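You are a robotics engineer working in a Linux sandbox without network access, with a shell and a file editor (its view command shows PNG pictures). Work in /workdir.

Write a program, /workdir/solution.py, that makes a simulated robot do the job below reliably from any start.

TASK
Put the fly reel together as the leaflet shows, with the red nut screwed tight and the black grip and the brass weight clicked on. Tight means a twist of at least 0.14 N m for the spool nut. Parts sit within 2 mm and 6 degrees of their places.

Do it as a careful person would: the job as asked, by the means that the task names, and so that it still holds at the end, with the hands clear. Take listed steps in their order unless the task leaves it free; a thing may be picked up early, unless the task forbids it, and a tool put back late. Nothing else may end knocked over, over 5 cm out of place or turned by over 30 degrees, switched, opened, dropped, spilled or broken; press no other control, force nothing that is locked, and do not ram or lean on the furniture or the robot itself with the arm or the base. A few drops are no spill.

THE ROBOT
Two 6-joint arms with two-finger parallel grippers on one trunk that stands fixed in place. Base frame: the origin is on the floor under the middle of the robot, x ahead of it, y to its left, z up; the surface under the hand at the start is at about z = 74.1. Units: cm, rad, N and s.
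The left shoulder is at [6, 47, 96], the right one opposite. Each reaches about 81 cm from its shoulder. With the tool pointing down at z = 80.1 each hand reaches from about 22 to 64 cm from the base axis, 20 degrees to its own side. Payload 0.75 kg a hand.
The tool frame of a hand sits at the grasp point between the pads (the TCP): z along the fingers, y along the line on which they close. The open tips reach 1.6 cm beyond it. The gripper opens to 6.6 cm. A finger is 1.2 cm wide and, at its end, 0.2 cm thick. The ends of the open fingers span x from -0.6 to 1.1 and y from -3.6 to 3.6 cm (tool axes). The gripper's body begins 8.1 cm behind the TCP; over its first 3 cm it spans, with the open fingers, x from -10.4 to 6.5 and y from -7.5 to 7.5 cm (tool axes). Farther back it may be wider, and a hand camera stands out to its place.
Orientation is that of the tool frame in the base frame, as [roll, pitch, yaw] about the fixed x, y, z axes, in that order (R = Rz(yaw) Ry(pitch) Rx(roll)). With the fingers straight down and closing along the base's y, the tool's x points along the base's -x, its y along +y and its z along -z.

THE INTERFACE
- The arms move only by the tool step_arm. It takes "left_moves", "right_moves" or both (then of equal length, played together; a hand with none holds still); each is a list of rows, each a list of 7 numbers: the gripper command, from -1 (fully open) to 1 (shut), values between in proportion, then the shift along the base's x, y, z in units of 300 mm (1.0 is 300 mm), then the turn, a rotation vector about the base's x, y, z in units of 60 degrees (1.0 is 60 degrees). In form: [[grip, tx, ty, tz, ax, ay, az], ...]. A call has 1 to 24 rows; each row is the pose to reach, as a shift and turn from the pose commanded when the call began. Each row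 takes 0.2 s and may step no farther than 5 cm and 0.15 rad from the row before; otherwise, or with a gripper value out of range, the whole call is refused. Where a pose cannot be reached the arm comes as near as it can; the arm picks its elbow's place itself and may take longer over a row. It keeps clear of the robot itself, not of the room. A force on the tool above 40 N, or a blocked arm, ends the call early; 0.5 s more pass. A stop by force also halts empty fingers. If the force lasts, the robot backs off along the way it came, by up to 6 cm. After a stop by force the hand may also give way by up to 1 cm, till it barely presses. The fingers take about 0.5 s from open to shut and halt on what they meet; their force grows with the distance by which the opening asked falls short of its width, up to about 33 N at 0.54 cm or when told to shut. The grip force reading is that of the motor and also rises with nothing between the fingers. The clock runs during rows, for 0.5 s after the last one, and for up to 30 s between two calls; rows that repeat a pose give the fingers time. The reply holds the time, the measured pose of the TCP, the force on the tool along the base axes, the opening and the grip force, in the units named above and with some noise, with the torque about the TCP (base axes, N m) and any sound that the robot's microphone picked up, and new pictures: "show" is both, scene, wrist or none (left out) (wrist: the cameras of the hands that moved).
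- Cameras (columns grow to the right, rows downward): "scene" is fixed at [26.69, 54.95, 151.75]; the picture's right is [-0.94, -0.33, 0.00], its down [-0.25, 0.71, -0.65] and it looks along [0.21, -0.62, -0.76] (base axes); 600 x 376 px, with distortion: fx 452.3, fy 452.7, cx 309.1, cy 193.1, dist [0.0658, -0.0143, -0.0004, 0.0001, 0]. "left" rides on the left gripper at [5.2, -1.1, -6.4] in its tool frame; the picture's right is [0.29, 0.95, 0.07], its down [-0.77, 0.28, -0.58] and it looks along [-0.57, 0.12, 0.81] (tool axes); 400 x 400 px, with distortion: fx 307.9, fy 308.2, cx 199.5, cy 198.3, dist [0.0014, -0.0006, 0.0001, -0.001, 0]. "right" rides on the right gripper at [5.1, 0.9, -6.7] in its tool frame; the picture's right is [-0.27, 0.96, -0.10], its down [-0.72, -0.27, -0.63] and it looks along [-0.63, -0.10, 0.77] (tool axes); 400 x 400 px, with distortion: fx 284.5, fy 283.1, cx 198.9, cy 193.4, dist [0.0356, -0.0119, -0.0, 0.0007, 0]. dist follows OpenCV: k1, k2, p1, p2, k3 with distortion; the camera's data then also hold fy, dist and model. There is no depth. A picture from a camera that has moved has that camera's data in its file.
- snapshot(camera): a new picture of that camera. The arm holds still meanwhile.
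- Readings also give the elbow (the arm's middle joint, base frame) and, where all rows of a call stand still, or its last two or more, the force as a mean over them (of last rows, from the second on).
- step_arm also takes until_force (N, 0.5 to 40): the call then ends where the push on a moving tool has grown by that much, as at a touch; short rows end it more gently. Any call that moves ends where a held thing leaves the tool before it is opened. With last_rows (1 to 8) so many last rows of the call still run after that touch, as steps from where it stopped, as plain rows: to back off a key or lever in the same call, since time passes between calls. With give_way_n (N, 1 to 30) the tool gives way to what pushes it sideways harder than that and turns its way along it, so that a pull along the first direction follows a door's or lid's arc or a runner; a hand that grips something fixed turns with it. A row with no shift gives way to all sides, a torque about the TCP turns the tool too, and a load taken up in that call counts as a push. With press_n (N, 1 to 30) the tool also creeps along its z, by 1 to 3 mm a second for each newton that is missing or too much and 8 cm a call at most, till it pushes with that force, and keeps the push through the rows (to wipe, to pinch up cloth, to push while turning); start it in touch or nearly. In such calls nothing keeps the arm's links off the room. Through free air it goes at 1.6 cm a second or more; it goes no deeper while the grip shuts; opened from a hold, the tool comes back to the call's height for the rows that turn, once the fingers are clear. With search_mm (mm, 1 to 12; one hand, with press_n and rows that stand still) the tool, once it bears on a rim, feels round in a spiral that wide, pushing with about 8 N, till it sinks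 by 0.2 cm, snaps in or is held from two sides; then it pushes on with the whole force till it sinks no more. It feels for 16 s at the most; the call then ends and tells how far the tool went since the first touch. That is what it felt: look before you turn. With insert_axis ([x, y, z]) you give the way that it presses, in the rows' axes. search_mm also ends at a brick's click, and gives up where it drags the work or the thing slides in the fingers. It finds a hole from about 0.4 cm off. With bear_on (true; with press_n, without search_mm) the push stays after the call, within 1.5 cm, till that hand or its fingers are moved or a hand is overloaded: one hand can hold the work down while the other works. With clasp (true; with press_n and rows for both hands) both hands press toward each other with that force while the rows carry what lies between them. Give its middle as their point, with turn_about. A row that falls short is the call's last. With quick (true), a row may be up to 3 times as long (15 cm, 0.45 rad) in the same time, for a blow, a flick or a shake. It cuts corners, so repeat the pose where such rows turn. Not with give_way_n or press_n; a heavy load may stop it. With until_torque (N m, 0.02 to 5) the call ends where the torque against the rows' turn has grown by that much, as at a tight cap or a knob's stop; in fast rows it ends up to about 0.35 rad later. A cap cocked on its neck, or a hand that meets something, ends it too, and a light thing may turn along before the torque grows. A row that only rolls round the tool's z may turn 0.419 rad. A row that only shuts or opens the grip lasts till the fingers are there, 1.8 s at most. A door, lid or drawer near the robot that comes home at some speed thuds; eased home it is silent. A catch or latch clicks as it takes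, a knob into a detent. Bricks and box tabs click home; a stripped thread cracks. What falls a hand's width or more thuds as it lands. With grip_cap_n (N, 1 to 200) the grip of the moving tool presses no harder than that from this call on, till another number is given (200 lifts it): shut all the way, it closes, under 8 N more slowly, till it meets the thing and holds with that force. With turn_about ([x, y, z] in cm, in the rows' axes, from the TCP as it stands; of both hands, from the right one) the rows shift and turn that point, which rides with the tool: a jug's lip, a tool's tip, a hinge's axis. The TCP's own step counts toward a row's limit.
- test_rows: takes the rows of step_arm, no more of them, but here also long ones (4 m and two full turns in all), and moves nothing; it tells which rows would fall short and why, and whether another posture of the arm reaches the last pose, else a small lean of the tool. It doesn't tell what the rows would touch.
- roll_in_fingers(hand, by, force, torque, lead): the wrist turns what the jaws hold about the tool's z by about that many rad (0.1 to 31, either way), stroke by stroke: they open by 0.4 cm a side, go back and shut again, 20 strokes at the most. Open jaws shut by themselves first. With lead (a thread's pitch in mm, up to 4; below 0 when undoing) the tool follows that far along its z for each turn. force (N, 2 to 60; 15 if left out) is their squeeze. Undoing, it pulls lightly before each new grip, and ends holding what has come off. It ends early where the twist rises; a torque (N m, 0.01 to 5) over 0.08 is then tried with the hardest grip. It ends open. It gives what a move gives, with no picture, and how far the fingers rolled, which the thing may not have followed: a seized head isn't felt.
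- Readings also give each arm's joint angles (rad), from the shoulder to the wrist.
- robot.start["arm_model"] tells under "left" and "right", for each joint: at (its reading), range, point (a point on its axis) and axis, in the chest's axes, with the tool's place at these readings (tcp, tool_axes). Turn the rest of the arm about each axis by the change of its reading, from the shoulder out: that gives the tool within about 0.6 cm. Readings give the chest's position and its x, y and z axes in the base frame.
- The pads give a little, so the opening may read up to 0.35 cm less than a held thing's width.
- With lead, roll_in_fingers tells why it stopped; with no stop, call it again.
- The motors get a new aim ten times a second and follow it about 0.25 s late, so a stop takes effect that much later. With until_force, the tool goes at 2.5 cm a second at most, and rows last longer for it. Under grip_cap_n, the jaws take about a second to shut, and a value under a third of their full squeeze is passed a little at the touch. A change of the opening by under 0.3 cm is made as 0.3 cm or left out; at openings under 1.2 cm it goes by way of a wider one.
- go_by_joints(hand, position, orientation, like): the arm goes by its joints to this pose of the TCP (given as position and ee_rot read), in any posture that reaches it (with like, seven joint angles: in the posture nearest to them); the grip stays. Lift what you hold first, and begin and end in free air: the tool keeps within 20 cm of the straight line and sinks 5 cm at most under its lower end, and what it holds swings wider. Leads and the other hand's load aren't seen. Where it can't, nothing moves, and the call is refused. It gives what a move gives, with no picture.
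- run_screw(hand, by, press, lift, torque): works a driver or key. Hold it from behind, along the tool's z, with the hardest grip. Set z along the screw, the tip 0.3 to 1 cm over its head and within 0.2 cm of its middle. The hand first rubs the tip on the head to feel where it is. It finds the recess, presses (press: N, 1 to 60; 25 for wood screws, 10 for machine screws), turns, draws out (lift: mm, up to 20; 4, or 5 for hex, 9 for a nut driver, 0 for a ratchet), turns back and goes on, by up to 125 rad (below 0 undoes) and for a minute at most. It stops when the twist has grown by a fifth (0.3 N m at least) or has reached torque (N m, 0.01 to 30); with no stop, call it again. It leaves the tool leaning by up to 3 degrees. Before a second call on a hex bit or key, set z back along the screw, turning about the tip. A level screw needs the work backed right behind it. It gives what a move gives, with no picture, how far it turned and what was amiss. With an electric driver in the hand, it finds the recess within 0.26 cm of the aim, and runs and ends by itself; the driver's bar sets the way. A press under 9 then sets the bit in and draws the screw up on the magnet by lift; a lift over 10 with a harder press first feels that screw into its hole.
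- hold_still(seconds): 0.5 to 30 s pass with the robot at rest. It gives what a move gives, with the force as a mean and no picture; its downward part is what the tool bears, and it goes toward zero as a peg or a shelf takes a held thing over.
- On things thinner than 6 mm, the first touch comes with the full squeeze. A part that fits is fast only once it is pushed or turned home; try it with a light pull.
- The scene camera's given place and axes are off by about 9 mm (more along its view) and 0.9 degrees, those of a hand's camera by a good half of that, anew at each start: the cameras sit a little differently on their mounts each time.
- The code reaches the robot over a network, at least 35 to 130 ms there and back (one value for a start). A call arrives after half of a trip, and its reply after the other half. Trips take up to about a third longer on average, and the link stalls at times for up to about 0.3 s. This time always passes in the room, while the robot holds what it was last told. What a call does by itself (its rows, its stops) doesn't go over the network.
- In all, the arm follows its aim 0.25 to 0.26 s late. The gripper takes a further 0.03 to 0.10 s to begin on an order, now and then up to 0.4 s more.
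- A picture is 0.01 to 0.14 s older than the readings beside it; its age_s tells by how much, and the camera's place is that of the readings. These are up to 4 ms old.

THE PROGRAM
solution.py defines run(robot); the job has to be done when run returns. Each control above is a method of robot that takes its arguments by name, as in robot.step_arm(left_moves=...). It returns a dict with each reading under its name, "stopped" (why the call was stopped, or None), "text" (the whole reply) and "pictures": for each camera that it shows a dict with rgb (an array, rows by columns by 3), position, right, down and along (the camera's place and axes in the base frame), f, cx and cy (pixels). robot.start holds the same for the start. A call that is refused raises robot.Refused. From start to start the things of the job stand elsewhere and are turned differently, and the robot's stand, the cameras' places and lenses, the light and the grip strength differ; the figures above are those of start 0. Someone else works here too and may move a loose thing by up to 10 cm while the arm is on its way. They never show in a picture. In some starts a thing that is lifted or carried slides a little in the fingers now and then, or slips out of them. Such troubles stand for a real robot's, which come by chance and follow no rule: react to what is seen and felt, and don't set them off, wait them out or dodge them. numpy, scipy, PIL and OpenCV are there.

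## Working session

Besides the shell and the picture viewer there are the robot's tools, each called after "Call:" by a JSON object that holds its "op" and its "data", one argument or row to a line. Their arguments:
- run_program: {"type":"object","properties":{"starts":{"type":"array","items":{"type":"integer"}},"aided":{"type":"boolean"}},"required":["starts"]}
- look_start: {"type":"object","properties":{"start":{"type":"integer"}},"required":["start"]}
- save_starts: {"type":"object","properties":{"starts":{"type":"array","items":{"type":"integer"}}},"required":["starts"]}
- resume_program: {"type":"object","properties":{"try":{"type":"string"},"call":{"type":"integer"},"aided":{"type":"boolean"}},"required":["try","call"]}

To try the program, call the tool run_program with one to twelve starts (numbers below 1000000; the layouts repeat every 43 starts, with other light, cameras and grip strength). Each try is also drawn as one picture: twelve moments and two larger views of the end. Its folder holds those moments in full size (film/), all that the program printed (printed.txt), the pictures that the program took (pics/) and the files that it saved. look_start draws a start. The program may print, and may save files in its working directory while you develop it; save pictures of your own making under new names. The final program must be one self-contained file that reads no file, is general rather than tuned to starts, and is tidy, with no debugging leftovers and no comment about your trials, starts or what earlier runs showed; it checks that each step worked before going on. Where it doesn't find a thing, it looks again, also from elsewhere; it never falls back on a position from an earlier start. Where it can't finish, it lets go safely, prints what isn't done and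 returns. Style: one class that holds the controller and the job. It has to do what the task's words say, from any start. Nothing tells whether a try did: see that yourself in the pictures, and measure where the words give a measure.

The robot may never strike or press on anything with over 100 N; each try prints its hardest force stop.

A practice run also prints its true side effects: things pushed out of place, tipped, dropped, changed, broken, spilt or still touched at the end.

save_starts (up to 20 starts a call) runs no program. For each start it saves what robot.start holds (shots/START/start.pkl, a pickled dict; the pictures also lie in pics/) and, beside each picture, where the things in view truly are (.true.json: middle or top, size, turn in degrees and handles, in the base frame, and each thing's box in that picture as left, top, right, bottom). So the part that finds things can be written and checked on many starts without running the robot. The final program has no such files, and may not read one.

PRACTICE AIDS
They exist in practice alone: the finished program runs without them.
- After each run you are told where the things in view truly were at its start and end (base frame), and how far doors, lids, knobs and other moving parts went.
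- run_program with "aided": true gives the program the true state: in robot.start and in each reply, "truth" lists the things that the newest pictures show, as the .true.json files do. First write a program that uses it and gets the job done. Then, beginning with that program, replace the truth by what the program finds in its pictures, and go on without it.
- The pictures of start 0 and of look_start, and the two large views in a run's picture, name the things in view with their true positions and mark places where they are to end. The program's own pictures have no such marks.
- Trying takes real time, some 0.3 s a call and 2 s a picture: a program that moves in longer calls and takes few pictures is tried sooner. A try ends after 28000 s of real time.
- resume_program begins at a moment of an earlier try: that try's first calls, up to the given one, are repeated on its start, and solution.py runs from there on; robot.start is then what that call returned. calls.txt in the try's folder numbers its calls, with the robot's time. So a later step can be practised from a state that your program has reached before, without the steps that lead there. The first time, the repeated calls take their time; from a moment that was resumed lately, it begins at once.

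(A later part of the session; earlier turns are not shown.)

```bash
cd /workdir && cat src/50_handling*
```

```text
    # ------------------------------------------------------------ planning

    def awkwardness(self, hand, tools, name, width, slack=2.0):
        """What it costs to take or leave a part at tool poses: little leeway, little room, much lean."""
        arm, costs = self.arm[hand], np.full(tools.shape[:-2], np.inf)
        free = np.min([leeway(arm, joint_angles(arm, at))
                       for at in (tools, tools @ shift(z=-6), shift(z=8) @ tools)], axis=0)
        slant = np.arccos(np.clip(-tools[..., 2, 2], -1, 1))
        good = (free > 0.06) & (slant < 0.85)
        gaps = np.minimum(*(self.room(hand, tools[good], width + more, but=("mat", name)) for more in (0, slack)))
        small = set(self.places) - {"trunk", "leaflet"} | {name}
        body = self.room(hand, np.array([tools[good], tools[good] @ shift(z=-6)]), width, but=small).min((0, -1))
        costs[good] = (4 * beyond(0.35, free[good]) + 1.5 * slant[good] + (beyond(1, gaps) ** 2).sum(-1)
                       + 30 * beyond(0.1, gaps.min(-1)) + beyond(1.5, body) ** 2 + 30 * beyond(0.3, body))
        return costs

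    def plan(self, name, foot, tilt=0.0, leans=spread(0.77, 0.11), facing=None, hands=HANDS):
        """The cheapest way to bring a loose part onto a point with its axis at a tilt: cost, hand and two tool poses.

        With no tilt, a part that lies on its side is taken by its ends and stays on its side.
        """
        shape, place, plans = SHAPES[name], self.places[name], []
        axis, circle = place[:3, 2], np.arange(-12, 12) * np.pi / 12
        if tilt is None:
            yaw, lean = grid(heading(axis) + circle[np.abs(np.cos(circle)) < 0.3], leans).T
            tilt, swing, hold = np.pi / 2, 0, middle(shape, place)
        else:
            yaw, lean = grid(heading(axis) + np.array([0, np.pi]) if lying(place) else circle, leans).T
            swing = tilt - np.arctan2(axis[0] * np.cos(yaw) + axis[1] * np.sin(yaw), axis[2])
            hold = point(place, z=shape["hold"] if axis[2] > -0.7 else shape["height"] - shape["hold"])
        takes = pose(hand_turn(yaw, lean + swing), hold) @ inv(PINCH)
        grasps = (inv(takes) @ place)[:, None]
        width = span(shape, grasps[0, 0])
        spins = circle + (0 if facing is None else facing - heading(place[:, 0]))
        leaves = pose(hand_turn(yaw[:, None] + spins, lean[:, None]), foot + (0, 0, half_height(shape, np.cos(tilt))))
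        leaves = leaves @ pose(np.eye(3), -middle(shape, grasps))
        askew = np.abs(grasps[..., 1, 2]) * norm(grasps[..., ::2, 2], axis=-1)
        costs = 0.05 * np.abs(wrap(spins)) + (facing is not None) * np.abs(circle) ** 0.5 + 12 * askew
        if name == "spool":
            costs += 2 * grasps[..., 1, 0] ** 4
        if abs(np.sin(tilt)) > 0.5:  # left on its side, it has to be easy to stand up next
            head = heading((leaves @ grasps)[..., 2])
            onward = pose([hand_turn(head, -np.pi / 4), hand_turn(head + np.pi, np.pi / 4)], point(leaves @ PINCH))
            costs += np.min([self.awkwardness(hand, onward @ inv(PINCH), name, shape["width"]) for hand in HANDS],
                            axis=(0, 1), initial=30)
        for hand in hands:
            total = costs + self.jittered(self.awkwardness(hand, takes, name, width))[:, None]
            rows = np.isfinite(total[:, 0])
            total[rows] += self.awkwardness(hand, leaves[rows], name, width, 1.3)
            take, leave = np.unravel_index(total.argmin(), total.shape)
            plans.append((total[take, leave], hand, takes[take], leaves[take, leave]))
        return min(plans, key=lambda plan: plan[0])

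    def upright_hand(self, name, spot, opening):
        """The handiest hand and tool pose to pinch a part at a point from straight above."""
        tools = pose(hand_turn(spread(3, 0.25), 0), spot) @ inv(PINCH)
        costs = np.array([self.awkwardness(hand, tools, name, opening, 1)
                          + 0.3 * norm(np.nan_to_num(joint_angles(self.arm[hand], tools)) - self.joints(hand), axis=1)
                          for hand in HANDS])
        side, best = np.unravel_index(self.jittered(costs).argmin(), costs.shape)
        return HANDS[side], tools[best]

    def free_spots(self, name, start):
        """Points on the mat for a thing that is now at the start, with their costs; the start itself comes last."""
        spots = np.vstack([carry(self.places["mat"], grid(spread(11, 1), spread(25, 1), [0])), start])
        radius, reaches = SHAPES[name]["radius"], self.reaches(spots)
        if name == "frame":
            remote = beyond(reaches.min(0), 52) + 0.2 * np.clip(reaches.max(0) - 55, 0, 15)
        else:
            remote = beyond(reaches[HANDS.index(self.reel_hand()[0])], 53)
        gaps = self.gaps(spots + (0, 0, 0.15), but=("mat", name)) - radius
        costs = (remote + beyond(29, spots[:, 0]) + beyond(4, gaps) ** 2 + 30 * beyond(2.2, gaps)
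                 + beyond(3 + radius / 2, self.inside_mat(spots)) ** 2 + 0.05 * norm(spots - start, axis=1))
        return spots, costs

    def plan_move(self, name):
        """A way to set a loose thing down where it is easier to reach, and nearer to upright."""
        place, plans = self.places[name], []
        spots, costs = self.free_spots(name, point(place))
        facing = heading(place[:, 0]) if name == "frame" else None
        tilts = [0] if place[2, 2] > 0.7 else [0, np.pi / 2, -np.pi / 2, None if lying(place) else np.pi]
        for hand, reach in zip(HANDS, self.reaches(spots)):
            left = (costs + 0.2 * beyond(reach, 55) + beyond(reach, 66))[:-1]
            for _ in range(3 + len(tilts) if reach[-1] < 80 else 0):
                best = left.argmin()
                for tilt in tilts:
                    cost, *way = self.plan(name, spots[best], tilt, facing=facing, hands=[hand])
                    plans.append((cost + costs[best] + (8 if tilt is None else 4 * abs(tilt)), *way))
                left[norm(spots[:-1] - spots[best], axis=1) < 4] = np.inf
        return min(plans, key=lambda plan: plan[0], default=(np.inf, None, None, None))

    # ------------------------------------------------------------ handling

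    def grasp(self, hand, name):
        """Shut the jaws on a part, which centres it and squares it between them."""
        shape, width = SHAPES[name], self.set_jaws(hand, 0)
        grasp = inv(self.tool(hand)) @ self.places[name]
        DEBUG('grasp', name, width, self.reply[hand + "_gripper_force"])
        if abs(width - span(shape, grasp)) > 0.35:
            raise RuntimeError(f"the fingers missed the {name}")
        axis, centre = grasp[:3, 2], middle(shape, grasp)
        squared = axis * ((0, 1, 0) if abs(axis[1]) > 0.7 else (1, 0, 1))
        self.held[hand] = name, shift(y=-centre[1]) @ aligned(grasp, axis, squared, centre)
        del self.places[name]

    def pick(self, hand, name, tool):
        """Close in on a loose part along the fingers, measuring it on the way, and lift it."""
        self.jaws[hand] = span(SHAPES[name], inv(tool) @ self.places[name]) + 2
        self.travel(hand, tool @ shift(z=-6), "wrist")
        shots = []
        for back in 2.5, 0:
            shots.append(self.shot(hand))
            tool = shift(*self.track(name, shots)) @ tool
            self.line(hand, tool @ shift(z=-back), show="wrist")
        tool = shift(*self.track(name, [shots[-1], self.shot(hand)], 0.3)) @ tool
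        for _ in range(2):
            if norm(point(tool - self.tool(hand))) > 0.13:
                self.line(hand, tool)
        DEBUG('pick', point(self.tool(hand) - tool))
        if norm(point(tool - self.tool(hand))) > 0.45:
            raise RuntimeError(f"something keeps the fingers from the {name}")
        self.grasp(hand, name)
        self.line(hand, shift(z=4) @ self.tool(hand), 1.0)

    def inspect(self, hand):
        """Measure in the last picture how the held part sits in the fingers, where it may have slid."""
        (name, grasp), tool = self.held[hand], self.tool(hand)
        if not self.holds(hand):
            raise RuntimeError(f"the {name} has slipped")
        shape, known, axes = SHAPES[name], tool @ grasp, tool[:3, :3] @ about(1, -0.6)  # z along the line of sight
        views = suited([self.view(self.shot(hand))], shape, known)
        aside, down = np.outer(spread(0.8, 0.04), axes[:, 0]), grid([0], [0], np.arange(-1, -0.34, 0.05))
        anyhow = grid(spread(0.9, 0.05), [0], spread(0.8, 0.08)) @ tool[:3, :3].T
        doubt, fits = (0.2, 0.03, 0.02 + 0.03 * shape["radius"], 0.01, 0.012, 0.01), []
        for rarity, offsets in (0, np.zeros((1, 3))), (0.1, aside), (0.1, down), (0.3 / shape["radius"], anyhow):
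            start = slide(shape, known, views, offsets)[1]
            score, place = slide(shape, refine(shape, start, views, doubt, axes), views)
            fits.append((score - rarity, place))
        score, place = best_of(fits)
        DEBUG('inspect', name, [f[0] for f in fits], point(inv(tool) @ place - grasp), np.degrees((inv(tool) @ place - grasp)[:3, 2]), check=(name, place))
        if score > SEEN:
            self.held[hand] = name, inv(tool) @ place

    def holding_at(self, hand, goal):
        """The nearest tool pose that has the held part's foot and axis on those of a pose."""
        tool, grasp = self.tool(hand), self.held[hand][1]
        part = tool @ grasp
        return shift(*point(goal - part)) @ aligned(tool, part[:3, 2], goal[:3, 2], point(part))

    def withdraw(self, hand):
        """Draw the fingers back the way they point."""
        self.line(hand, self.tool(hand) @ shift(z=-6), 1.0)

    def release(self, hand):
        """Ease off and open the jaws just enough to leave the held part where it is."""
        name, grasp = self.held.pop(hand)
        self.line(hand, self.tool(hand))
        self.places[name] = self.tool(hand) @ grasp
        self.set_jaws(hand, span(SHAPES[name], grasp) + 1.3)

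    def set_down(self, hand, tool):
        """Carry the held part to a tool pose on the table and leave it there."""
        self.travel(hand, shift(z=4) @ tool, "wrist")
        name, planned = self.held[hand]
        self.inspect(hand)
        if (tool @ planned)[2, 2] > 0.7:
            tool = self.holding_at(hand, shift(*point(tool @ planned)))
        self.line(hand, shift(z=0.8) @ tool)
        for _ in range(2):  # a touch that comes early may be the joints' friction
            if self.lower(hand, shift(z=-1.2) @ tool, 0.22) < 1.4:
                break
        self.release(hand)
        self.withdraw(hand)

    def put_aside(self, hand):
        """Set the held part down on a free spot nearby, turned as it is."""
        name, grasp = self.held[hand]
        self.line(hand, shift(z=beyond(self.level + 8, point(self.tool(hand) @ grasp)[2])) @ self.tool(hand))
        foot = underside(SHAPES[name], self.tool(hand) @ grasp)
        spots, costs = self.free_spots(name, np.r_[foot[:2], self.level])
        tools = pose(np.eye(3), spots - foot) @ self.tool(hand)
        costs += self.awkwardness(hand, tools, name, span(SHAPES[name], grasp), 1.3)
        self.set_down(hand, tools[self.jittered(costs).argmin()])

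    def holds(self, hand):
        """Whether the jaws still stand about as wide as the part that they took."""
        if hand not in self.held:
            return False
        name, grasp = self.held[hand]
        return abs(self.reply[hand + "_grip_width"] - span(SHAPES[name], grasp)) < 0.5

    def on_peg(self, hand):
        """Whether the held part has its peg in it."""
        name, grasp = self.held[hand]
        if name == "frame":
            return False
        off = point(inv(self.seat(name)) @ self.tool(hand) @ grasp)
        return norm(off[:2]) < 0.5 and off[2] < PEGS[name][2] - PEGS[name][3] + 0.1

    def move(self, name):
        cost, hand, take, leave = self.plan_move(name)
        DEBUG('move', name, cost, hand, point(take), take[:3, 2], point(leave), leave[:3, 2])
        if cost > 60:
            raise RuntimeError(f"no hand can get at the {name}")
        self.pick(hand, name, take)
        self.set_down(hand, leave)

    def fetch(self, name):
        """Bring a loose part to just above its peg, by way of the mat if need be; gives the hand that holds it."""
        (base, _, tip, home), radius = PEGS[name], SHAPES[name]["radius"]
        leans = spread(0.66, 0.11) if radius > 1.5 else [0]
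        facing = heading(self.places["frame"][:, 0]) if name == "spool" else None
        for moves in range(5):
            self.locate(name)
            cost, hand, take, leave = self.plan(name, point(self.seat(name, 0.5)), 0, leans, facing)
            DEBUG('plan', name, cost, hand, point(take), take[:3, 2], point(leave), leave[:3, 2])
            tipped = not moves and radius < 1.5 and not self.even(point(self.places[name]), radius + 0.6)
            if cost < 12 + 10 * moves and not tipped:
                break
            self.move(name)
        else:
            raise RuntimeError(f"no hand can bring the {name} to its place")
        above = shift(z=tip - home + 2.5) @ leave
        if name == "spool":  # once in the hand, it hides the frame from the camera
            self.travel(hand, above, "wrist")
            self.track(base, [self.shot(hand)])
        self.pick(hand, name, take)
        self.travel(hand, above, "wrist")
        return hand

    def line_up(self, hand):
        """From the last picture and a nearer one, centre the held part just above the tip of its peg."""
        name = self.held[hand][0]
        base, _, tip, home = PEGS[name]
        for gap, show in (0.9, "wrist"), (0.35, "none"):
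            self.inspect(hand)
            if name != "spool":
                self.track(base, [self.shot(hand)])
            self.line(hand, self.holding_at(hand, self.seat(name, tip - home + gap)), show=show)

    def caught(self, hand):
        """Whether a light pull on the held part takes the reel along."""
        base = PEGS[self.held[hand][0]][0]
        self.line(hand, self.tool(hand), show="wrist")
        self.track(base, [self.shot(hand)], turn=base == "spool")
        start, places = self.tool(hand), dict(self.places)
        try:
            self.line(hand, shift(z=0.9) @ start, show="wrist")
            self.note(base, shift(*point(self.tool(hand) - start) / 2) @ places[base])
            return self.track(base, [self.shot(hand)])[2] > -0.05
        finally:
            self.places = places
            self.line(hand, start, 0.2)

    def thread(self, hand):
        """Slide the held part down its peg as far as it goes freely, circling a little where it catches."""
        name = self.held[hand][0]
        length = PEGS[name][2] - PEGS[name][3] - SLID[name]
        for _ in range(2):
            self.line_up(hand)
            goal = self.holding_at(hand, self.seat(name, SLID[name]))
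            for radius in 0.12, 0.2, 0.28, 0:
                height = self.lower(hand, goal, 0.3)
                if not height:
                    return
                if radius:
                    self.circle(hand, shift(z=height - 0.2) @ goal, radius, sink=0.2)
            if height < length / 5 or self.snapped or name == "bearing" and self.caught(hand):
                return
            self.line(hand, shift(z=length + 2) @ goal, show="wrist")
        raise RuntimeError(f"the {name} does not go onto its peg")

    def push_home(self, name, height):
        """Press on top of a part that is on its peg, with the fingertips astride the spindle or shut."""
        opening = 0 if name in CLICK_ON else 1.1
        top = point(self.seat(name, SHAPES[name]["height"]))
        hand, tool = self.upright_hand(name, top + (0, 0, TIPS - PINCH[2, 3]), opening)
        self.jaws[hand] = 2.5 * opening
        self.travel(hand, shift(z=height + 5) @ tool)
        self.line(hand, shift(z=height + 1) @ tool, show="wrist")
        self.track(PEGS[name][0], [self.shot(hand)])
        tool = shift(*point(self.seat(name, SHAPES[name]["height"])) - top) @ tool
        self.line(hand, shift(z=height + 0.5) @ tool)
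        self.set_jaws(hand, opening)
        self.lower(hand, shift(z=-0.3) @ tool, 0.25)
        self.press(hand, name, tool, 31 + 4 * bool(self.setbacks) if name in PUSH_FITS else 11)
        self.line(hand, shift(z=0.4) @ self.tool(hand))
        self.set_jaws(hand, 2.5 * opening)
        self.withdraw(hand)

    def twist(self, hand, angle, push=0.0, show="none"):
        """Turn the hand clockwise about the spindle; gives the torque against that."""
        angles = np.linspace(0, -angle, int(abs(angle) / 0.14) + 2)[1:]
        tool, axis = self.tool(hand), point(self.seat("nut"))
        if hand in self.held:
            tool = self.holding_at(hand, shift(*axis[:2], point(tool @ self.held[hand][1])[2]))
        path = joint_angles(self.arm[hand], turned(tool, about(2, angles), axis))
        self.follow(hand, path, push, 2 * bool(push), show)
        DEBUG('twist', angle, self.joints(hand)[5], point(self.tool(hand)), self.reply[hand + "_contact_force"], self.reply[hand + "_moment"])
        return self.reply[hand + "_moment"][2]

    def stroke(self, hand):
        """Turn the held nut as far as the wrist goes; gives the number of steps after which it stuck fast, or zero."""
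        self.twist(hand, 0, 7)
        for step in range(1, 12):
            torques = [self.twist(hand, 0.55 if step > 1 else 0.3, 7)]
            for push in (6, 6, 6, 9, 9, 9) if torques[0] > 0.14 else ():
                torques.append(self.twist(hand, 0.04, push))
                if sorted(torques)[-2] > TIGHT + 0.07 * (len(torques) < 7):
                    return step
            if self.joints(hand)[5] > 2.1:
                break
        return 0

    def start_nut(self, hand):
        """Set the held nut on the spindle's end and turn it until the thread has taken it."""
        for _ in range(4):
            self.twist(hand, -2.6 - self.joints(hand)[5], show="wrist")
            self.line_up(hand)
            self.lower(hand, self.holding_at(hand, self.seat("nut")), 0.2)
            self.stroke(hand)
            if self.caught(hand):
                return
            self.line(hand, shift(z=2) @ self.tool(hand))
        raise RuntimeError("the thread does not take the nut")

    def tighten(self, height):
        """Run the nut down its thread, stroke by stroke, until it is tight.

        A side load can make it bind on the way, so it counts as tight only if it sticks fast in a fresh grip, too.
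        """
        hand, ahead = self.reel_hand()
        tool = pose(hand_turn(ahead + 2.6, 0), point(self.seat("nut", height + 1.5))) @ inv(PINCH)
        self.jaws[hand] = 4.2
        self.travel(hand, shift(z=4) @ tool)
        self.line(hand, tool)
        stuck = [0]
        for _ in range(15):
            self.twist(hand, -2.6 - self.joints(hand)[5], show="wrist")
            self.track("spool", [self.shot(hand)], turn=True)
            height = np.clip(point(inv(self.seat("nut")) @ self.places["nut"])[2], 0, 0.6)
            self.places["nut"] = shift(*point(self.seat("nut", height)))
            yaw = heading(-self.tool(hand)[:, 0])
            self.line(hand, pose(hand_turn(yaw, 0), point(self.places["nut"], z=SHAPES["nut"]["hold"])) @ inv(PINCH))
            self.grasp(hand, "nut")
            stuck.append(self.stroke(hand))
            self.release(hand)
            if stuck[-2] and stuck[-1] in (1, 2):
                return self.withdraw(hand)
            self.line(hand, shift(z=0.5) @ self.tool(hand))
        raise RuntimeError("the nut does not come tight")
```

```bash
cd /workdir && cat src/40_seeing*
```

```text
    # ------------------------------------------------------------ seeing

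    def shot(self, hand):
        """The hand's picture in the last reply, made ready for edge work."""
        picture = self.reply["pictures"][hand]
        return dict(picture, **prepared(picture["rgb"]), dist=[float(term) for term in picture["dist"]], hand=hand,
                    read=self.read(hand), width=self.reply[hand + "_grip_width"], held=self.held.get(hand))

    def lens(self, hand, errors):
        """The camera in the tool's axes; what is left of its error turns about the fingertips."""
        return shift(z=TIPS) @ nudge(errors[14:]) @ shift(z=-TIPS) @ self.mount[hand]

    def view(self, shot):
        """A shot with the camera's pose as now known, the fingers masked, and the things that may hide others."""
        hand, arm, errors = shot["hand"], self.arm[shot["hand"]], self.errors[shot["hand"]]
        tool = tool_pose(arm, shot["read"] + misreading(arm, shot["read"], errors))
        clear = np.pad(np.ones(np.subtract(shot["field"].shape, 6), np.uint8), 3)
        for side in -1, 1:
            corners = np.add(FINGER_CORNERS, (0, shot["width"] / 2, 0)) * (1, side, 1)
            pixels = project(shot, carry(inv(self.mount[hand]), corners)).astype(np.int32)
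            cv2.fillConvexPoly(clear, cv2.convexHull(pixels), 0)
        around = [(SHAPES[name], place) for name, place in self.places.items() if "solid" in self.shapes[name]]
        if shot["held"]:
            around.append((SHAPES[shot["held"][0]], tool @ shot["held"][1]))
        return dict(shot, camera=tool @ self.lens(hand, errors), clear=clear > 0, field=shot["field"] * clear,
                    around=around)

    def fit_mount(self, hand, shots):
        """Find how the camera sits on the hand from the edges of the open fingers."""
        def both_fingers(edges):
            return dict(lines=[np.add(edge, (0, WIDE / 2, 0)) * (1, side, 1) for edge in edges for side in (-1, 1)])

        fingers, faceted = both_fingers(FINGER_EDGES), both_fingers(FINGER_EDGES + FINGER_FACETS)
        clear = np.pad(np.ones(np.subtract(shots[0]["field"].shape, 6), bool), 3)
        views = [dict(shot, camera=self.mount[hand], clear=clear, around=()) for shot in shots]
        steady = dict(views[0], field=clear * np.mean([edge_field(shot["image"], 2, 2.2) for shot in shots], axis=0))
        axes = self.mount[hand][:3, :3]
        aside = grid(spread(1.5, 0.06), spread(1.5, 0.06), [0]) @ axes.T
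        fits = [slide(faceted, shift(*depth * axes[:, 2]), [steady], aside) for depth in spread(3, 0.1)]
        tool = best_of((score * trace(steady, faceted, tool)[3] ** 0.3, tool) for score, tool in fits)[1]
        self.mount[hand] = inv(refine(fingers, tool, views, [1] * 3 + [0.002] * 3)) @ self.mount[hand]

    def calibrate(self):
        """Fit both arms' errors so that all sightings of the frame agree for as long as it stayed in one place."""
        hands, stays, read, seen, doubt = (np.array([shot[key] for shot in self.sightings])
                                           for key in ("hand", "stay", "read", "seen", "doubt"))
        mean = (stays[:, None] == stays) / doubt ** 2
        mean /= mean.sum(1, keepdims=True)
        first = np.unique(stays, return_index=True)[1]

        def places(scaled):
            out = np.zeros_like(seen)
            for hand, errors in zip(HANDS, scaled.reshape(2, -1) * ERROR_SIZES):
                own, arm = hands == hand, self.arm[hand]
                tools = tool_pose(arm, read[own] + misreading(arm, read[own], errors))
                out[own] = tools @ self.lens(hand, errors) @ seen[own]
            return out

        def misses(scaled):
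            found = places(scaled)
            phase = 12 * heading(found[:, :, 0])
            facts = np.c_[point(found), 6 * found[:, :2, 2], 0.6 * np.cos(phase), 0.6 * np.sin(phase)]
            off = np.append((facts - mean @ facts) / doubt[:, None], mean[first] @ found[:, :2, 2] / slants)
            return np.r_[off / (1 + (off / 3) ** 2) ** 0.3, scaled]

        start = np.ravel([self.errors[hand] / ERROR_SIZES for hand in HANDS])
        slants = np.c_[[0.002 if self.even(spot, 5.5) else 0.015 for spot in point(places(start)[first])]]
        fit = least_squares(misses, start, max_nfev=12)
        return fit.cost, dict(zip(HANDS, fit.x.reshape(2, -1) * ERROR_SIZES))

    def sight(self, shot):
        """Measure the frame in one shot and calibrate on it; where that fits badly, the frame was moved."""
        shape, view = SHAPES["frame"], self.view(shot)
        score, place = match(shape, greenest([view], self.level), [view], 2.4, 2.4, 0.1, turn=True)
        share, seen = trace(view, shape, place)[3], inv(view["camera"]) @ place
        if score < 0.52 or share < 0.5:
            DEBUG('frame not seen', score, share)
            return
        stay = self.sightings[-1]["stay"] if self.sightings else 0
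        doubt = (0.02 + norm(point(seen)) ** 2 / 40000) / share ** 2
        self.sightings.append(dict(shot, stay=stay, seen=seen, doubt=doubt, score=score))
        misfit, errors = self.calibrate()
        DEBUG('frame', shot["hand"], stay, score, share, misfit - self.misfit, point(place - self.places["frame"]))
        if misfit > self.misfit + 25 and norm(point(place - self.places["frame"])) > 0.8:
            self.sightings[-1]["stay"] += 1
            misfit, errors = self.calibrate()
        self.misfit, self.errors = misfit, errors
        self.places["frame"] = self.view(shot)["camera"] @ seen
        self.level = self.places["frame"][2, 3]

    def review(self):
        """Measure each sighting again, starting from the best one of its stay, and calibrate anew."""
        for shot in self.sightings:
            best = best_of((other["score"] - 3 * other["doubt"], other)
                           for other in self.sightings if other["stay"] == shot["stay"])[1]
            view, guess = self.view(shot), self.view(best)["camera"] @ best["seen"]
            shot["seen"] = inv(view["camera"]) @ match(SHAPES["frame"], guess, [view], 0.3, 0.4, 0.1)[1]
        self.misfit, self.errors = self.calibrate()
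        views = [self.view(shot) for shot in self.sightings[-4:] if shot["stay"] == self.sightings[-1]["stay"]]
        guess = views[-1]["camera"] @ views[-1]["seen"]
        self.places["frame"] = match(SHAPES["frame"], guess, views, 0.2, 0.1, turn=True)[1]
        self.level = self.places["frame"][2, 3]

    def vantages(self, hand, target, distance):
        """Reachable tool poses with room that show a point in the part of the picture that the fingers leave free."""
        yaw, lean = grid(spread(3, 0.25), spread(0.6, 0.15)).T
        tools = pose(hand_turn(yaw, lean), target) @ shift(*-point(self.mount[hand], 0, -0.22 * distance, distance))
        q, rays = joint_angles(self.arm[hand], tools), point(tools @ self.mount[hand]) - target
        good = (leeway(self.arm[hand], q) > 0.05) & (self.room(hand, tools).min(-1) > 2.5)
        good &= (tools[:, 2, 3] > self.level + 8.5) & (rays[:, 2] > 0.5 * distance)
        good &= target[0] + rays[:, 0] / rays[:, 2] * (TRUNK_TOP - target[2]) > TRUNK_FRONT + 1
        return dict(tool=tools[good], q=q[good], yaw=yaw[good], lean=lean[good], ray=rays[good] / distance)

    def look_from(self, hand, vantages, costs):
        if not len(costs):
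            raise RuntimeError(f"the {hand} hand has no place to look from")
        self.jaws[hand] = WIDE
        self.travel(hand, vantages["tool"][self.jittered(costs).argmin()], "wrist")
        return self.shot(hand)

    def look_at(self, target, count=2, nearest=17):
        """Shots of a point from different sides, as close as there is room, by the hand that is better placed."""
        for distance in np.arange(nearest, 40, 1.5):
            options = {hand: self.vantages(hand, target, distance) for hand in HANDS}
            choices = {hand: min(len(options[hand]["q"]), 25) for hand in HANDS}
            if max(choices.values()) >= 12:
                break
        hand = max(HANDS, key=lambda hand: 2 * choices[hand] + 10 * min(choices[hand], 8)
                   - norm(point(self.tool(hand)) - target))
        vantages, shots = options[hand], []
        costs = 2 * (1 - vantages["ray"][:, 2])
        for _ in range(count):
            shots.append(self.look_from(hand, vantages, costs + 0.3 * norm(vantages["q"] - self.joints(hand), axis=1)))
            ray = (point(self.tool(hand) @ self.mount[hand]) - target) / distance
            costs = costs + 4 * beyond(0.6, norm(vantages["ray"] - ray, axis=1))
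        return shots

    def jittered(self, costs):
        """Costs with some chance added after a setback, so that the next try goes another way."""
        return costs + 0.4 * self.setbacks * self.dice.random(np.shape(costs))

    def inside_mat(self, spots):
        """How far points lie within the mat's edge."""
        return ((13, 27) - np.abs(carry(inv(self.places["mat"]), spots)[..., :2])).min(-1)

    def even(self, spot, radius):
        """Whether a thing of some radius lies level at a spot, not across the mat's edge."""
        return "mat" in self.places and not -radius < self.inside_mat(spot)[0] < radius / 3

    def find_leaflet(self, views):
        """Place the leaflet on the leaning plane that holds most of the marks seen above the table."""
        marks = print_marks(views) - (0, 0, self.level)
        marks = marks[(marks[:, 2] > 2.5) & (marks[:, 2] < 28) & (np.abs(marks[:, 0] - 70) < 30)]
        planes = []
        for turn in about(2, spread(0.7, 0.02)) @ about(1, SLOPE):
            depth, side = (marks @ turn)[:, :2].T
            for far in np.arange(25, 90, 0.4):
                on = np.abs(depth - far) < 0.6
                planes.append((on.sum(), (turn, far, side[on])))
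        count, (turn, far, side) = best_of(planes)
        DEBUG('leaflet', count, len(marks))
        if count >= 25:
            low, high = np.percentile(side, (2, 98))
            slack = max(42 - (high - low), 2)
            self.shapes["leaflet"] = dict(boxes=[((0, low - slack, 0), (10, high + slack, 30))])
            self.places["leaflet"] = pose(turn, (*turn[:2, 0] * far / np.cos(SLOPE) ** 2, self.level))

    def find_board(self, name, field, views):
        """Place the mat or the washer rest where a map's edges best follow its rectangle."""
        shape = SHAPES[name]
        points, tangents = outline(shape, np.array([0, 0, 200.0]), CELL)
        score, spot, yaw = max((*peaks(echo(field, points @ about(2, -yaw), tangents @ about(2, -yaw), 0.3), 1)[0], yaw)
                               for yaw in np.arange(-1, 1, 0.04))
        DEBUG(name, score)
        self.places[name] = refine(shape, pose(about(2, yaw), (*spot, self.level)), views,
                                   (0.5, 0.5, 0.01, 0.001, 0.001, 0.05), reaches=(8, 5, 3))

    def examine(self, name, foot, views, reach, depth):
        """Try a part in each attitude near a point, in the best views of it; gives agreement and pose."""
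        def poorness(view):
            ray = point(view["camera"]) - foot
            return ray @ ray / ray[2]

        shape, fits, views = SHAPES[name], [], sorted(views, key=poorness)
        views = list(itertools.islice((view for view in views if trace(view, shape, shift(*foot))[3] > 0.6), 4))
        for rarity, guess in attitudes(shape, foot) if views else ():
            score, place = match(shape, guess, views, reach, depth, turn=True)
            if not shape.get("through", True) and not lying(place):  # only on its head does it show its dark bore
                score -= place[2, 2] * np.clip(hollowness(shape, place, views) - 0.25, 0, 0.3)
            score -= 0.4 * beyond(self.level - 0.5, underside(shape, place)[2])
            fits.append((score - rarity - off_colour(name, place, views) - 0.12 / len(views) ** 2, place))
        return best_of(fits)

    def detect(self, name, views, maps):
        """Look for a part all over the table, in top views at several heights; gives its pose, or None."""
        top, spots = {"spool": 2.4, "grip": 1.0}.get(name, SHAPES[name]["height"]), []
        near = carry(self.places["mat"], SHAPES["mat"]["lines"])[..., 0].min()
        for z in (z for z in maps if -0.7 < z - top < 1.9):
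            for score, spot in peaks(likeness(name, *maps[z]), 100):
                column = np.c_[[spot] * 2, self.level + np.array([0.1, 1.4])]
                score -= 0.5 * beyond(2, self.gaps(column, but=("mat", "rest", "trunk")).min())
                score -= min(0.05 * beyond(near + 1, spot[0]), 0.3) + 0.5 * beyond(18, spot[0])
                score -= 0.1 * beyond(np.abs(spot), (68, 44)).sum()
                score -= 0.25 * sum(other == name and norm(wrong[:2] - spot) < 2 for other, wrong in self.mistaken)
                if name == "grip":  # the trough between the rest's rails is as dark as the grip
                    score -= beyond(0.4, distance_to(SHAPES["rest"], carry(inv(self.places["rest"]), column))[1])
                spots.append((score, np.r_[spot, self.level + max(z - top, 0)]))
        spots.sort(key=lambda entry: -entry[0])
        fits = [(score, *self.examine(name, spot, views, 0.5, 0.4)) for score, spot in spots[:8]
                if score > spots[0][0] - 0.2]
        DEBUG(name, [np.r_[f[:2], middle(SHAPES[name], f[2]), f[2][2, 2]].round(2).tolist() for f in sorted(fits, key=lambda f: -f[0] - f[1])[:3] if f[2] is not None])
        DEBUG(keep=(spots, fits))
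        return best_of((rough + fine, place) for rough, fine, place in fits)[1]

    def scan(self):
        """Shots of the whole table from above."""
        shots = []
        for hand, side in zip(HANDS, (1, -1)):
            for x, y in (24, 34), (39, 34), (54, 34), (54, 19), (54, 4), (39, 4), (24, 4), (24, 19), (39, 19):
                vantages = self.vantages(hand, np.array([x, side * y, self.level]), 30)
                costs = np.abs(vantages["yaw"]) + 3 * np.abs(vantages["lean"] - (x - 69) / 100)
                if len(costs):
                    shots.append(self.look_from(hand, vantages, costs))
        return shots

    def take_stock(self, shots):
        """Find the furniture and all loose parts in the shots of a scan."""
        loose = [name for name in PLAINEST_FIRST if name not in self.built]
        self.places = {name: place for name, place in self.places.items() if name not in loose}
        views = [self.view(shot) for shot in shots]
        maps = {z: top_view(views, self.level + z) for z in (0.3, 1.1, 2.1)}
        self.find_leaflet(views)
        for name in "mat", "rest":
            self.find_board(name, maps[0.3][1], views)
        for name in loose:
            place = self.detect(name, views, maps)
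            if place is not None:
                self.places[name] = place
                for view in views:
                    view["around"].append((SHAPES[name], place))
                DEBUG(check=(name, place))

    def seat(self, name, above=0.0):
        """A part's pose on its peg."""
        base, x, _, home = PEGS[name]
        return self.places[base] @ shift(x, 0, home + above)

    def on_reel(self, name):
        """Whether a thing was last known to be within the frame's rim."""
        return name in self.places and norm(point(self.places[name] - self.places["frame"])[:2]) < 4.5

    def note(self, name, place):
        """Keep a thing's new pose; the frame and all that is on it move as one."""
        reel = [other for other in ("frame", *PEGS) if self.on_reel(other)]
        moved = shift(*point(place - self.places.get(name, place)))
        self.places.update({other: moved @ self.places[other] for other in reel if name in reel}, **{name: place})
        self.places.update({other: self.seat(other) for other in self.built if PEGS[other][0] == "spool"})

    def track(self, name, shots, reach=0.8, turn=False, depth=0.3):
        """Measure a thing anew near its known pose, a small one at its known height; gives the difference."""
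        shape, known, views = SHAPES[name], self.places[name], [self.view(shot) for shot in shots]
        score, place = match(shape, known, views, reach, depth * (shape["radius"] > 4), 0.005, turn)
        DEBUG('track', name, score, [round(trace(v, shape, place)[3], 2) for v in views], middle(shape, place - known), check=(name, place))
        if score < SEEN:
            raise RuntimeError(f"the {name} is not where it was")
        self.note(name, pins_told_apart(place, views) if turn and name == "spool" else place)
        return middle(shape, place - known)

    def locate(self, name):
        """Look closely at a loose part; where it is not, search the table again."""
        shape = SHAPES[name]
        for _ in range(3):
            if name not in self.places:
                self.take_stock(self.scan())
            if name not in self.places:
                break
            known = self.places[name]
            shots = self.look_at(middle(shape, known), 2 + lying(known), 16 + shape["radius"])
            views, (x, y, z) = [self.view(shot) for shot in shots], underside(shape, known)
            score, place = best_of(self.examine(name, np.array([x, y, height]), views, 1.2, 0.5)
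                                   for height in np.linspace(z, self.level, int(abs(z - self.level) + 1.6)))
            DEBUG('locate', name, score, check=(name, place))
            if score > SEEN:
                self.places[name] = pins_told_apart(place, views) if name == "spool" else place
                return
            self.mistaken.append((name, middle(shape, self.places.pop(name))))
        raise RuntimeError(f"the {name} is nowhere to be seen")

    def find_reel(self):
        """Look at the reel as far as it is built; where it is not, search the table for it."""
        name = "spool" if "spool" in self.built else "frame"
        try:
            self.track(name, self.look_at(point(self.places[name]), 2, 22), 2.5, turn=True)
        except RuntimeError:
            views, height = [self.view(shot) for shot in self.scan()], self.places[name][2, 3]
            spot = point(greenest(views, height))
            if name == "spool":
                spot[:2] = peaks(likeness(name, *top_view(views, height + 2.4)), 1)[0][1]
            self.note(name, pose(self.places[name][:3, :3], spot))
            self.track(name, self.look_at(spot, 2, 22), 2.5, turn=True)

    def find_foot(self):
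        """Measure how the spool and the frame are turned; of the frame, only the foot shows beside the spool."""
        shape, shots = SHAPES["frame"], self.look_at(point(self.places["frame"], y=2.5, z=2), 3, 21)
        self.track("spool", shots, turn=True)
        views, foot = [self.view(shot) for shot in shots], dict(lines=shape["lines"], solid=shape["solid"])
        turns = pose(about(2, spread(np.pi, 0.03)), point(self.places["spool"], z=-PEGS["spool"][3]))
        score, place = best_of((evidence(foot, place, views), place) for place in turns)
        if score < 0.8:
            raise RuntimeError("the frame's foot is not to be seen")
        self.places["frame"] = refine(shape, place, views, (0.3, 0.3, 0.2, 0.005, 0.005, 0.1))
        DEBUG('foot', score, check=("frame", self.places["frame"]))

    def gauge(self, name):
        """Look at a part's peg; gives how far above its seat the part is there, or None if it is not on it."""
        shape, (base, _, tip, home) = SHAPES[name], PEGS[name]
        shots = self.look_at(point(self.seat(name, shape["height"])), 3, 16 + shape["radius"])
        needed = SEEN - 0.04 if name in self.places else SEEN + 0.08
        self.places[name] = self.seat(name)
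        try:
            self.track(base, shots, 1.5, turn=base == "spool", depth=0.3 * (name != "spool"))
        finally:
            del self.places[name]
        views = [self.view(shot) for shot in shots]
        starts = self.seat(name) @ pose(about(2, np.arange(0, 0.5, 0.131) if name == "spool" else [0]))
        rough, aside = suited(views, shape, self.seat(name)), grid(spread(0.1, 0.1), spread(0.1, 0.1), [0])
        place = best_of(slide(shape, start @ shift(z=z), rough, aside)
                        for start in starts for z in np.arange(0, tip - home, 0.2))[1]
        score, place = match(shape, place, views, 0.1, 0.2, 0.05, turn=name == "spool")
        score = (score + min(slide(shape, place, [view])[0] for view in rough)) / 2 - off_colour(name, place, views)
        off = point(inv(self.seat(name)) @ place)
        DEBUG('gauge', name, score, off, np.degrees(place[:2, 2]), [slide(shape, place, [view])[0] for view in rough], check=(name, place))
        if score < needed or norm(off[:2]) > 0.35:
            return None
        self.places[name] = place
        return off[2]
```

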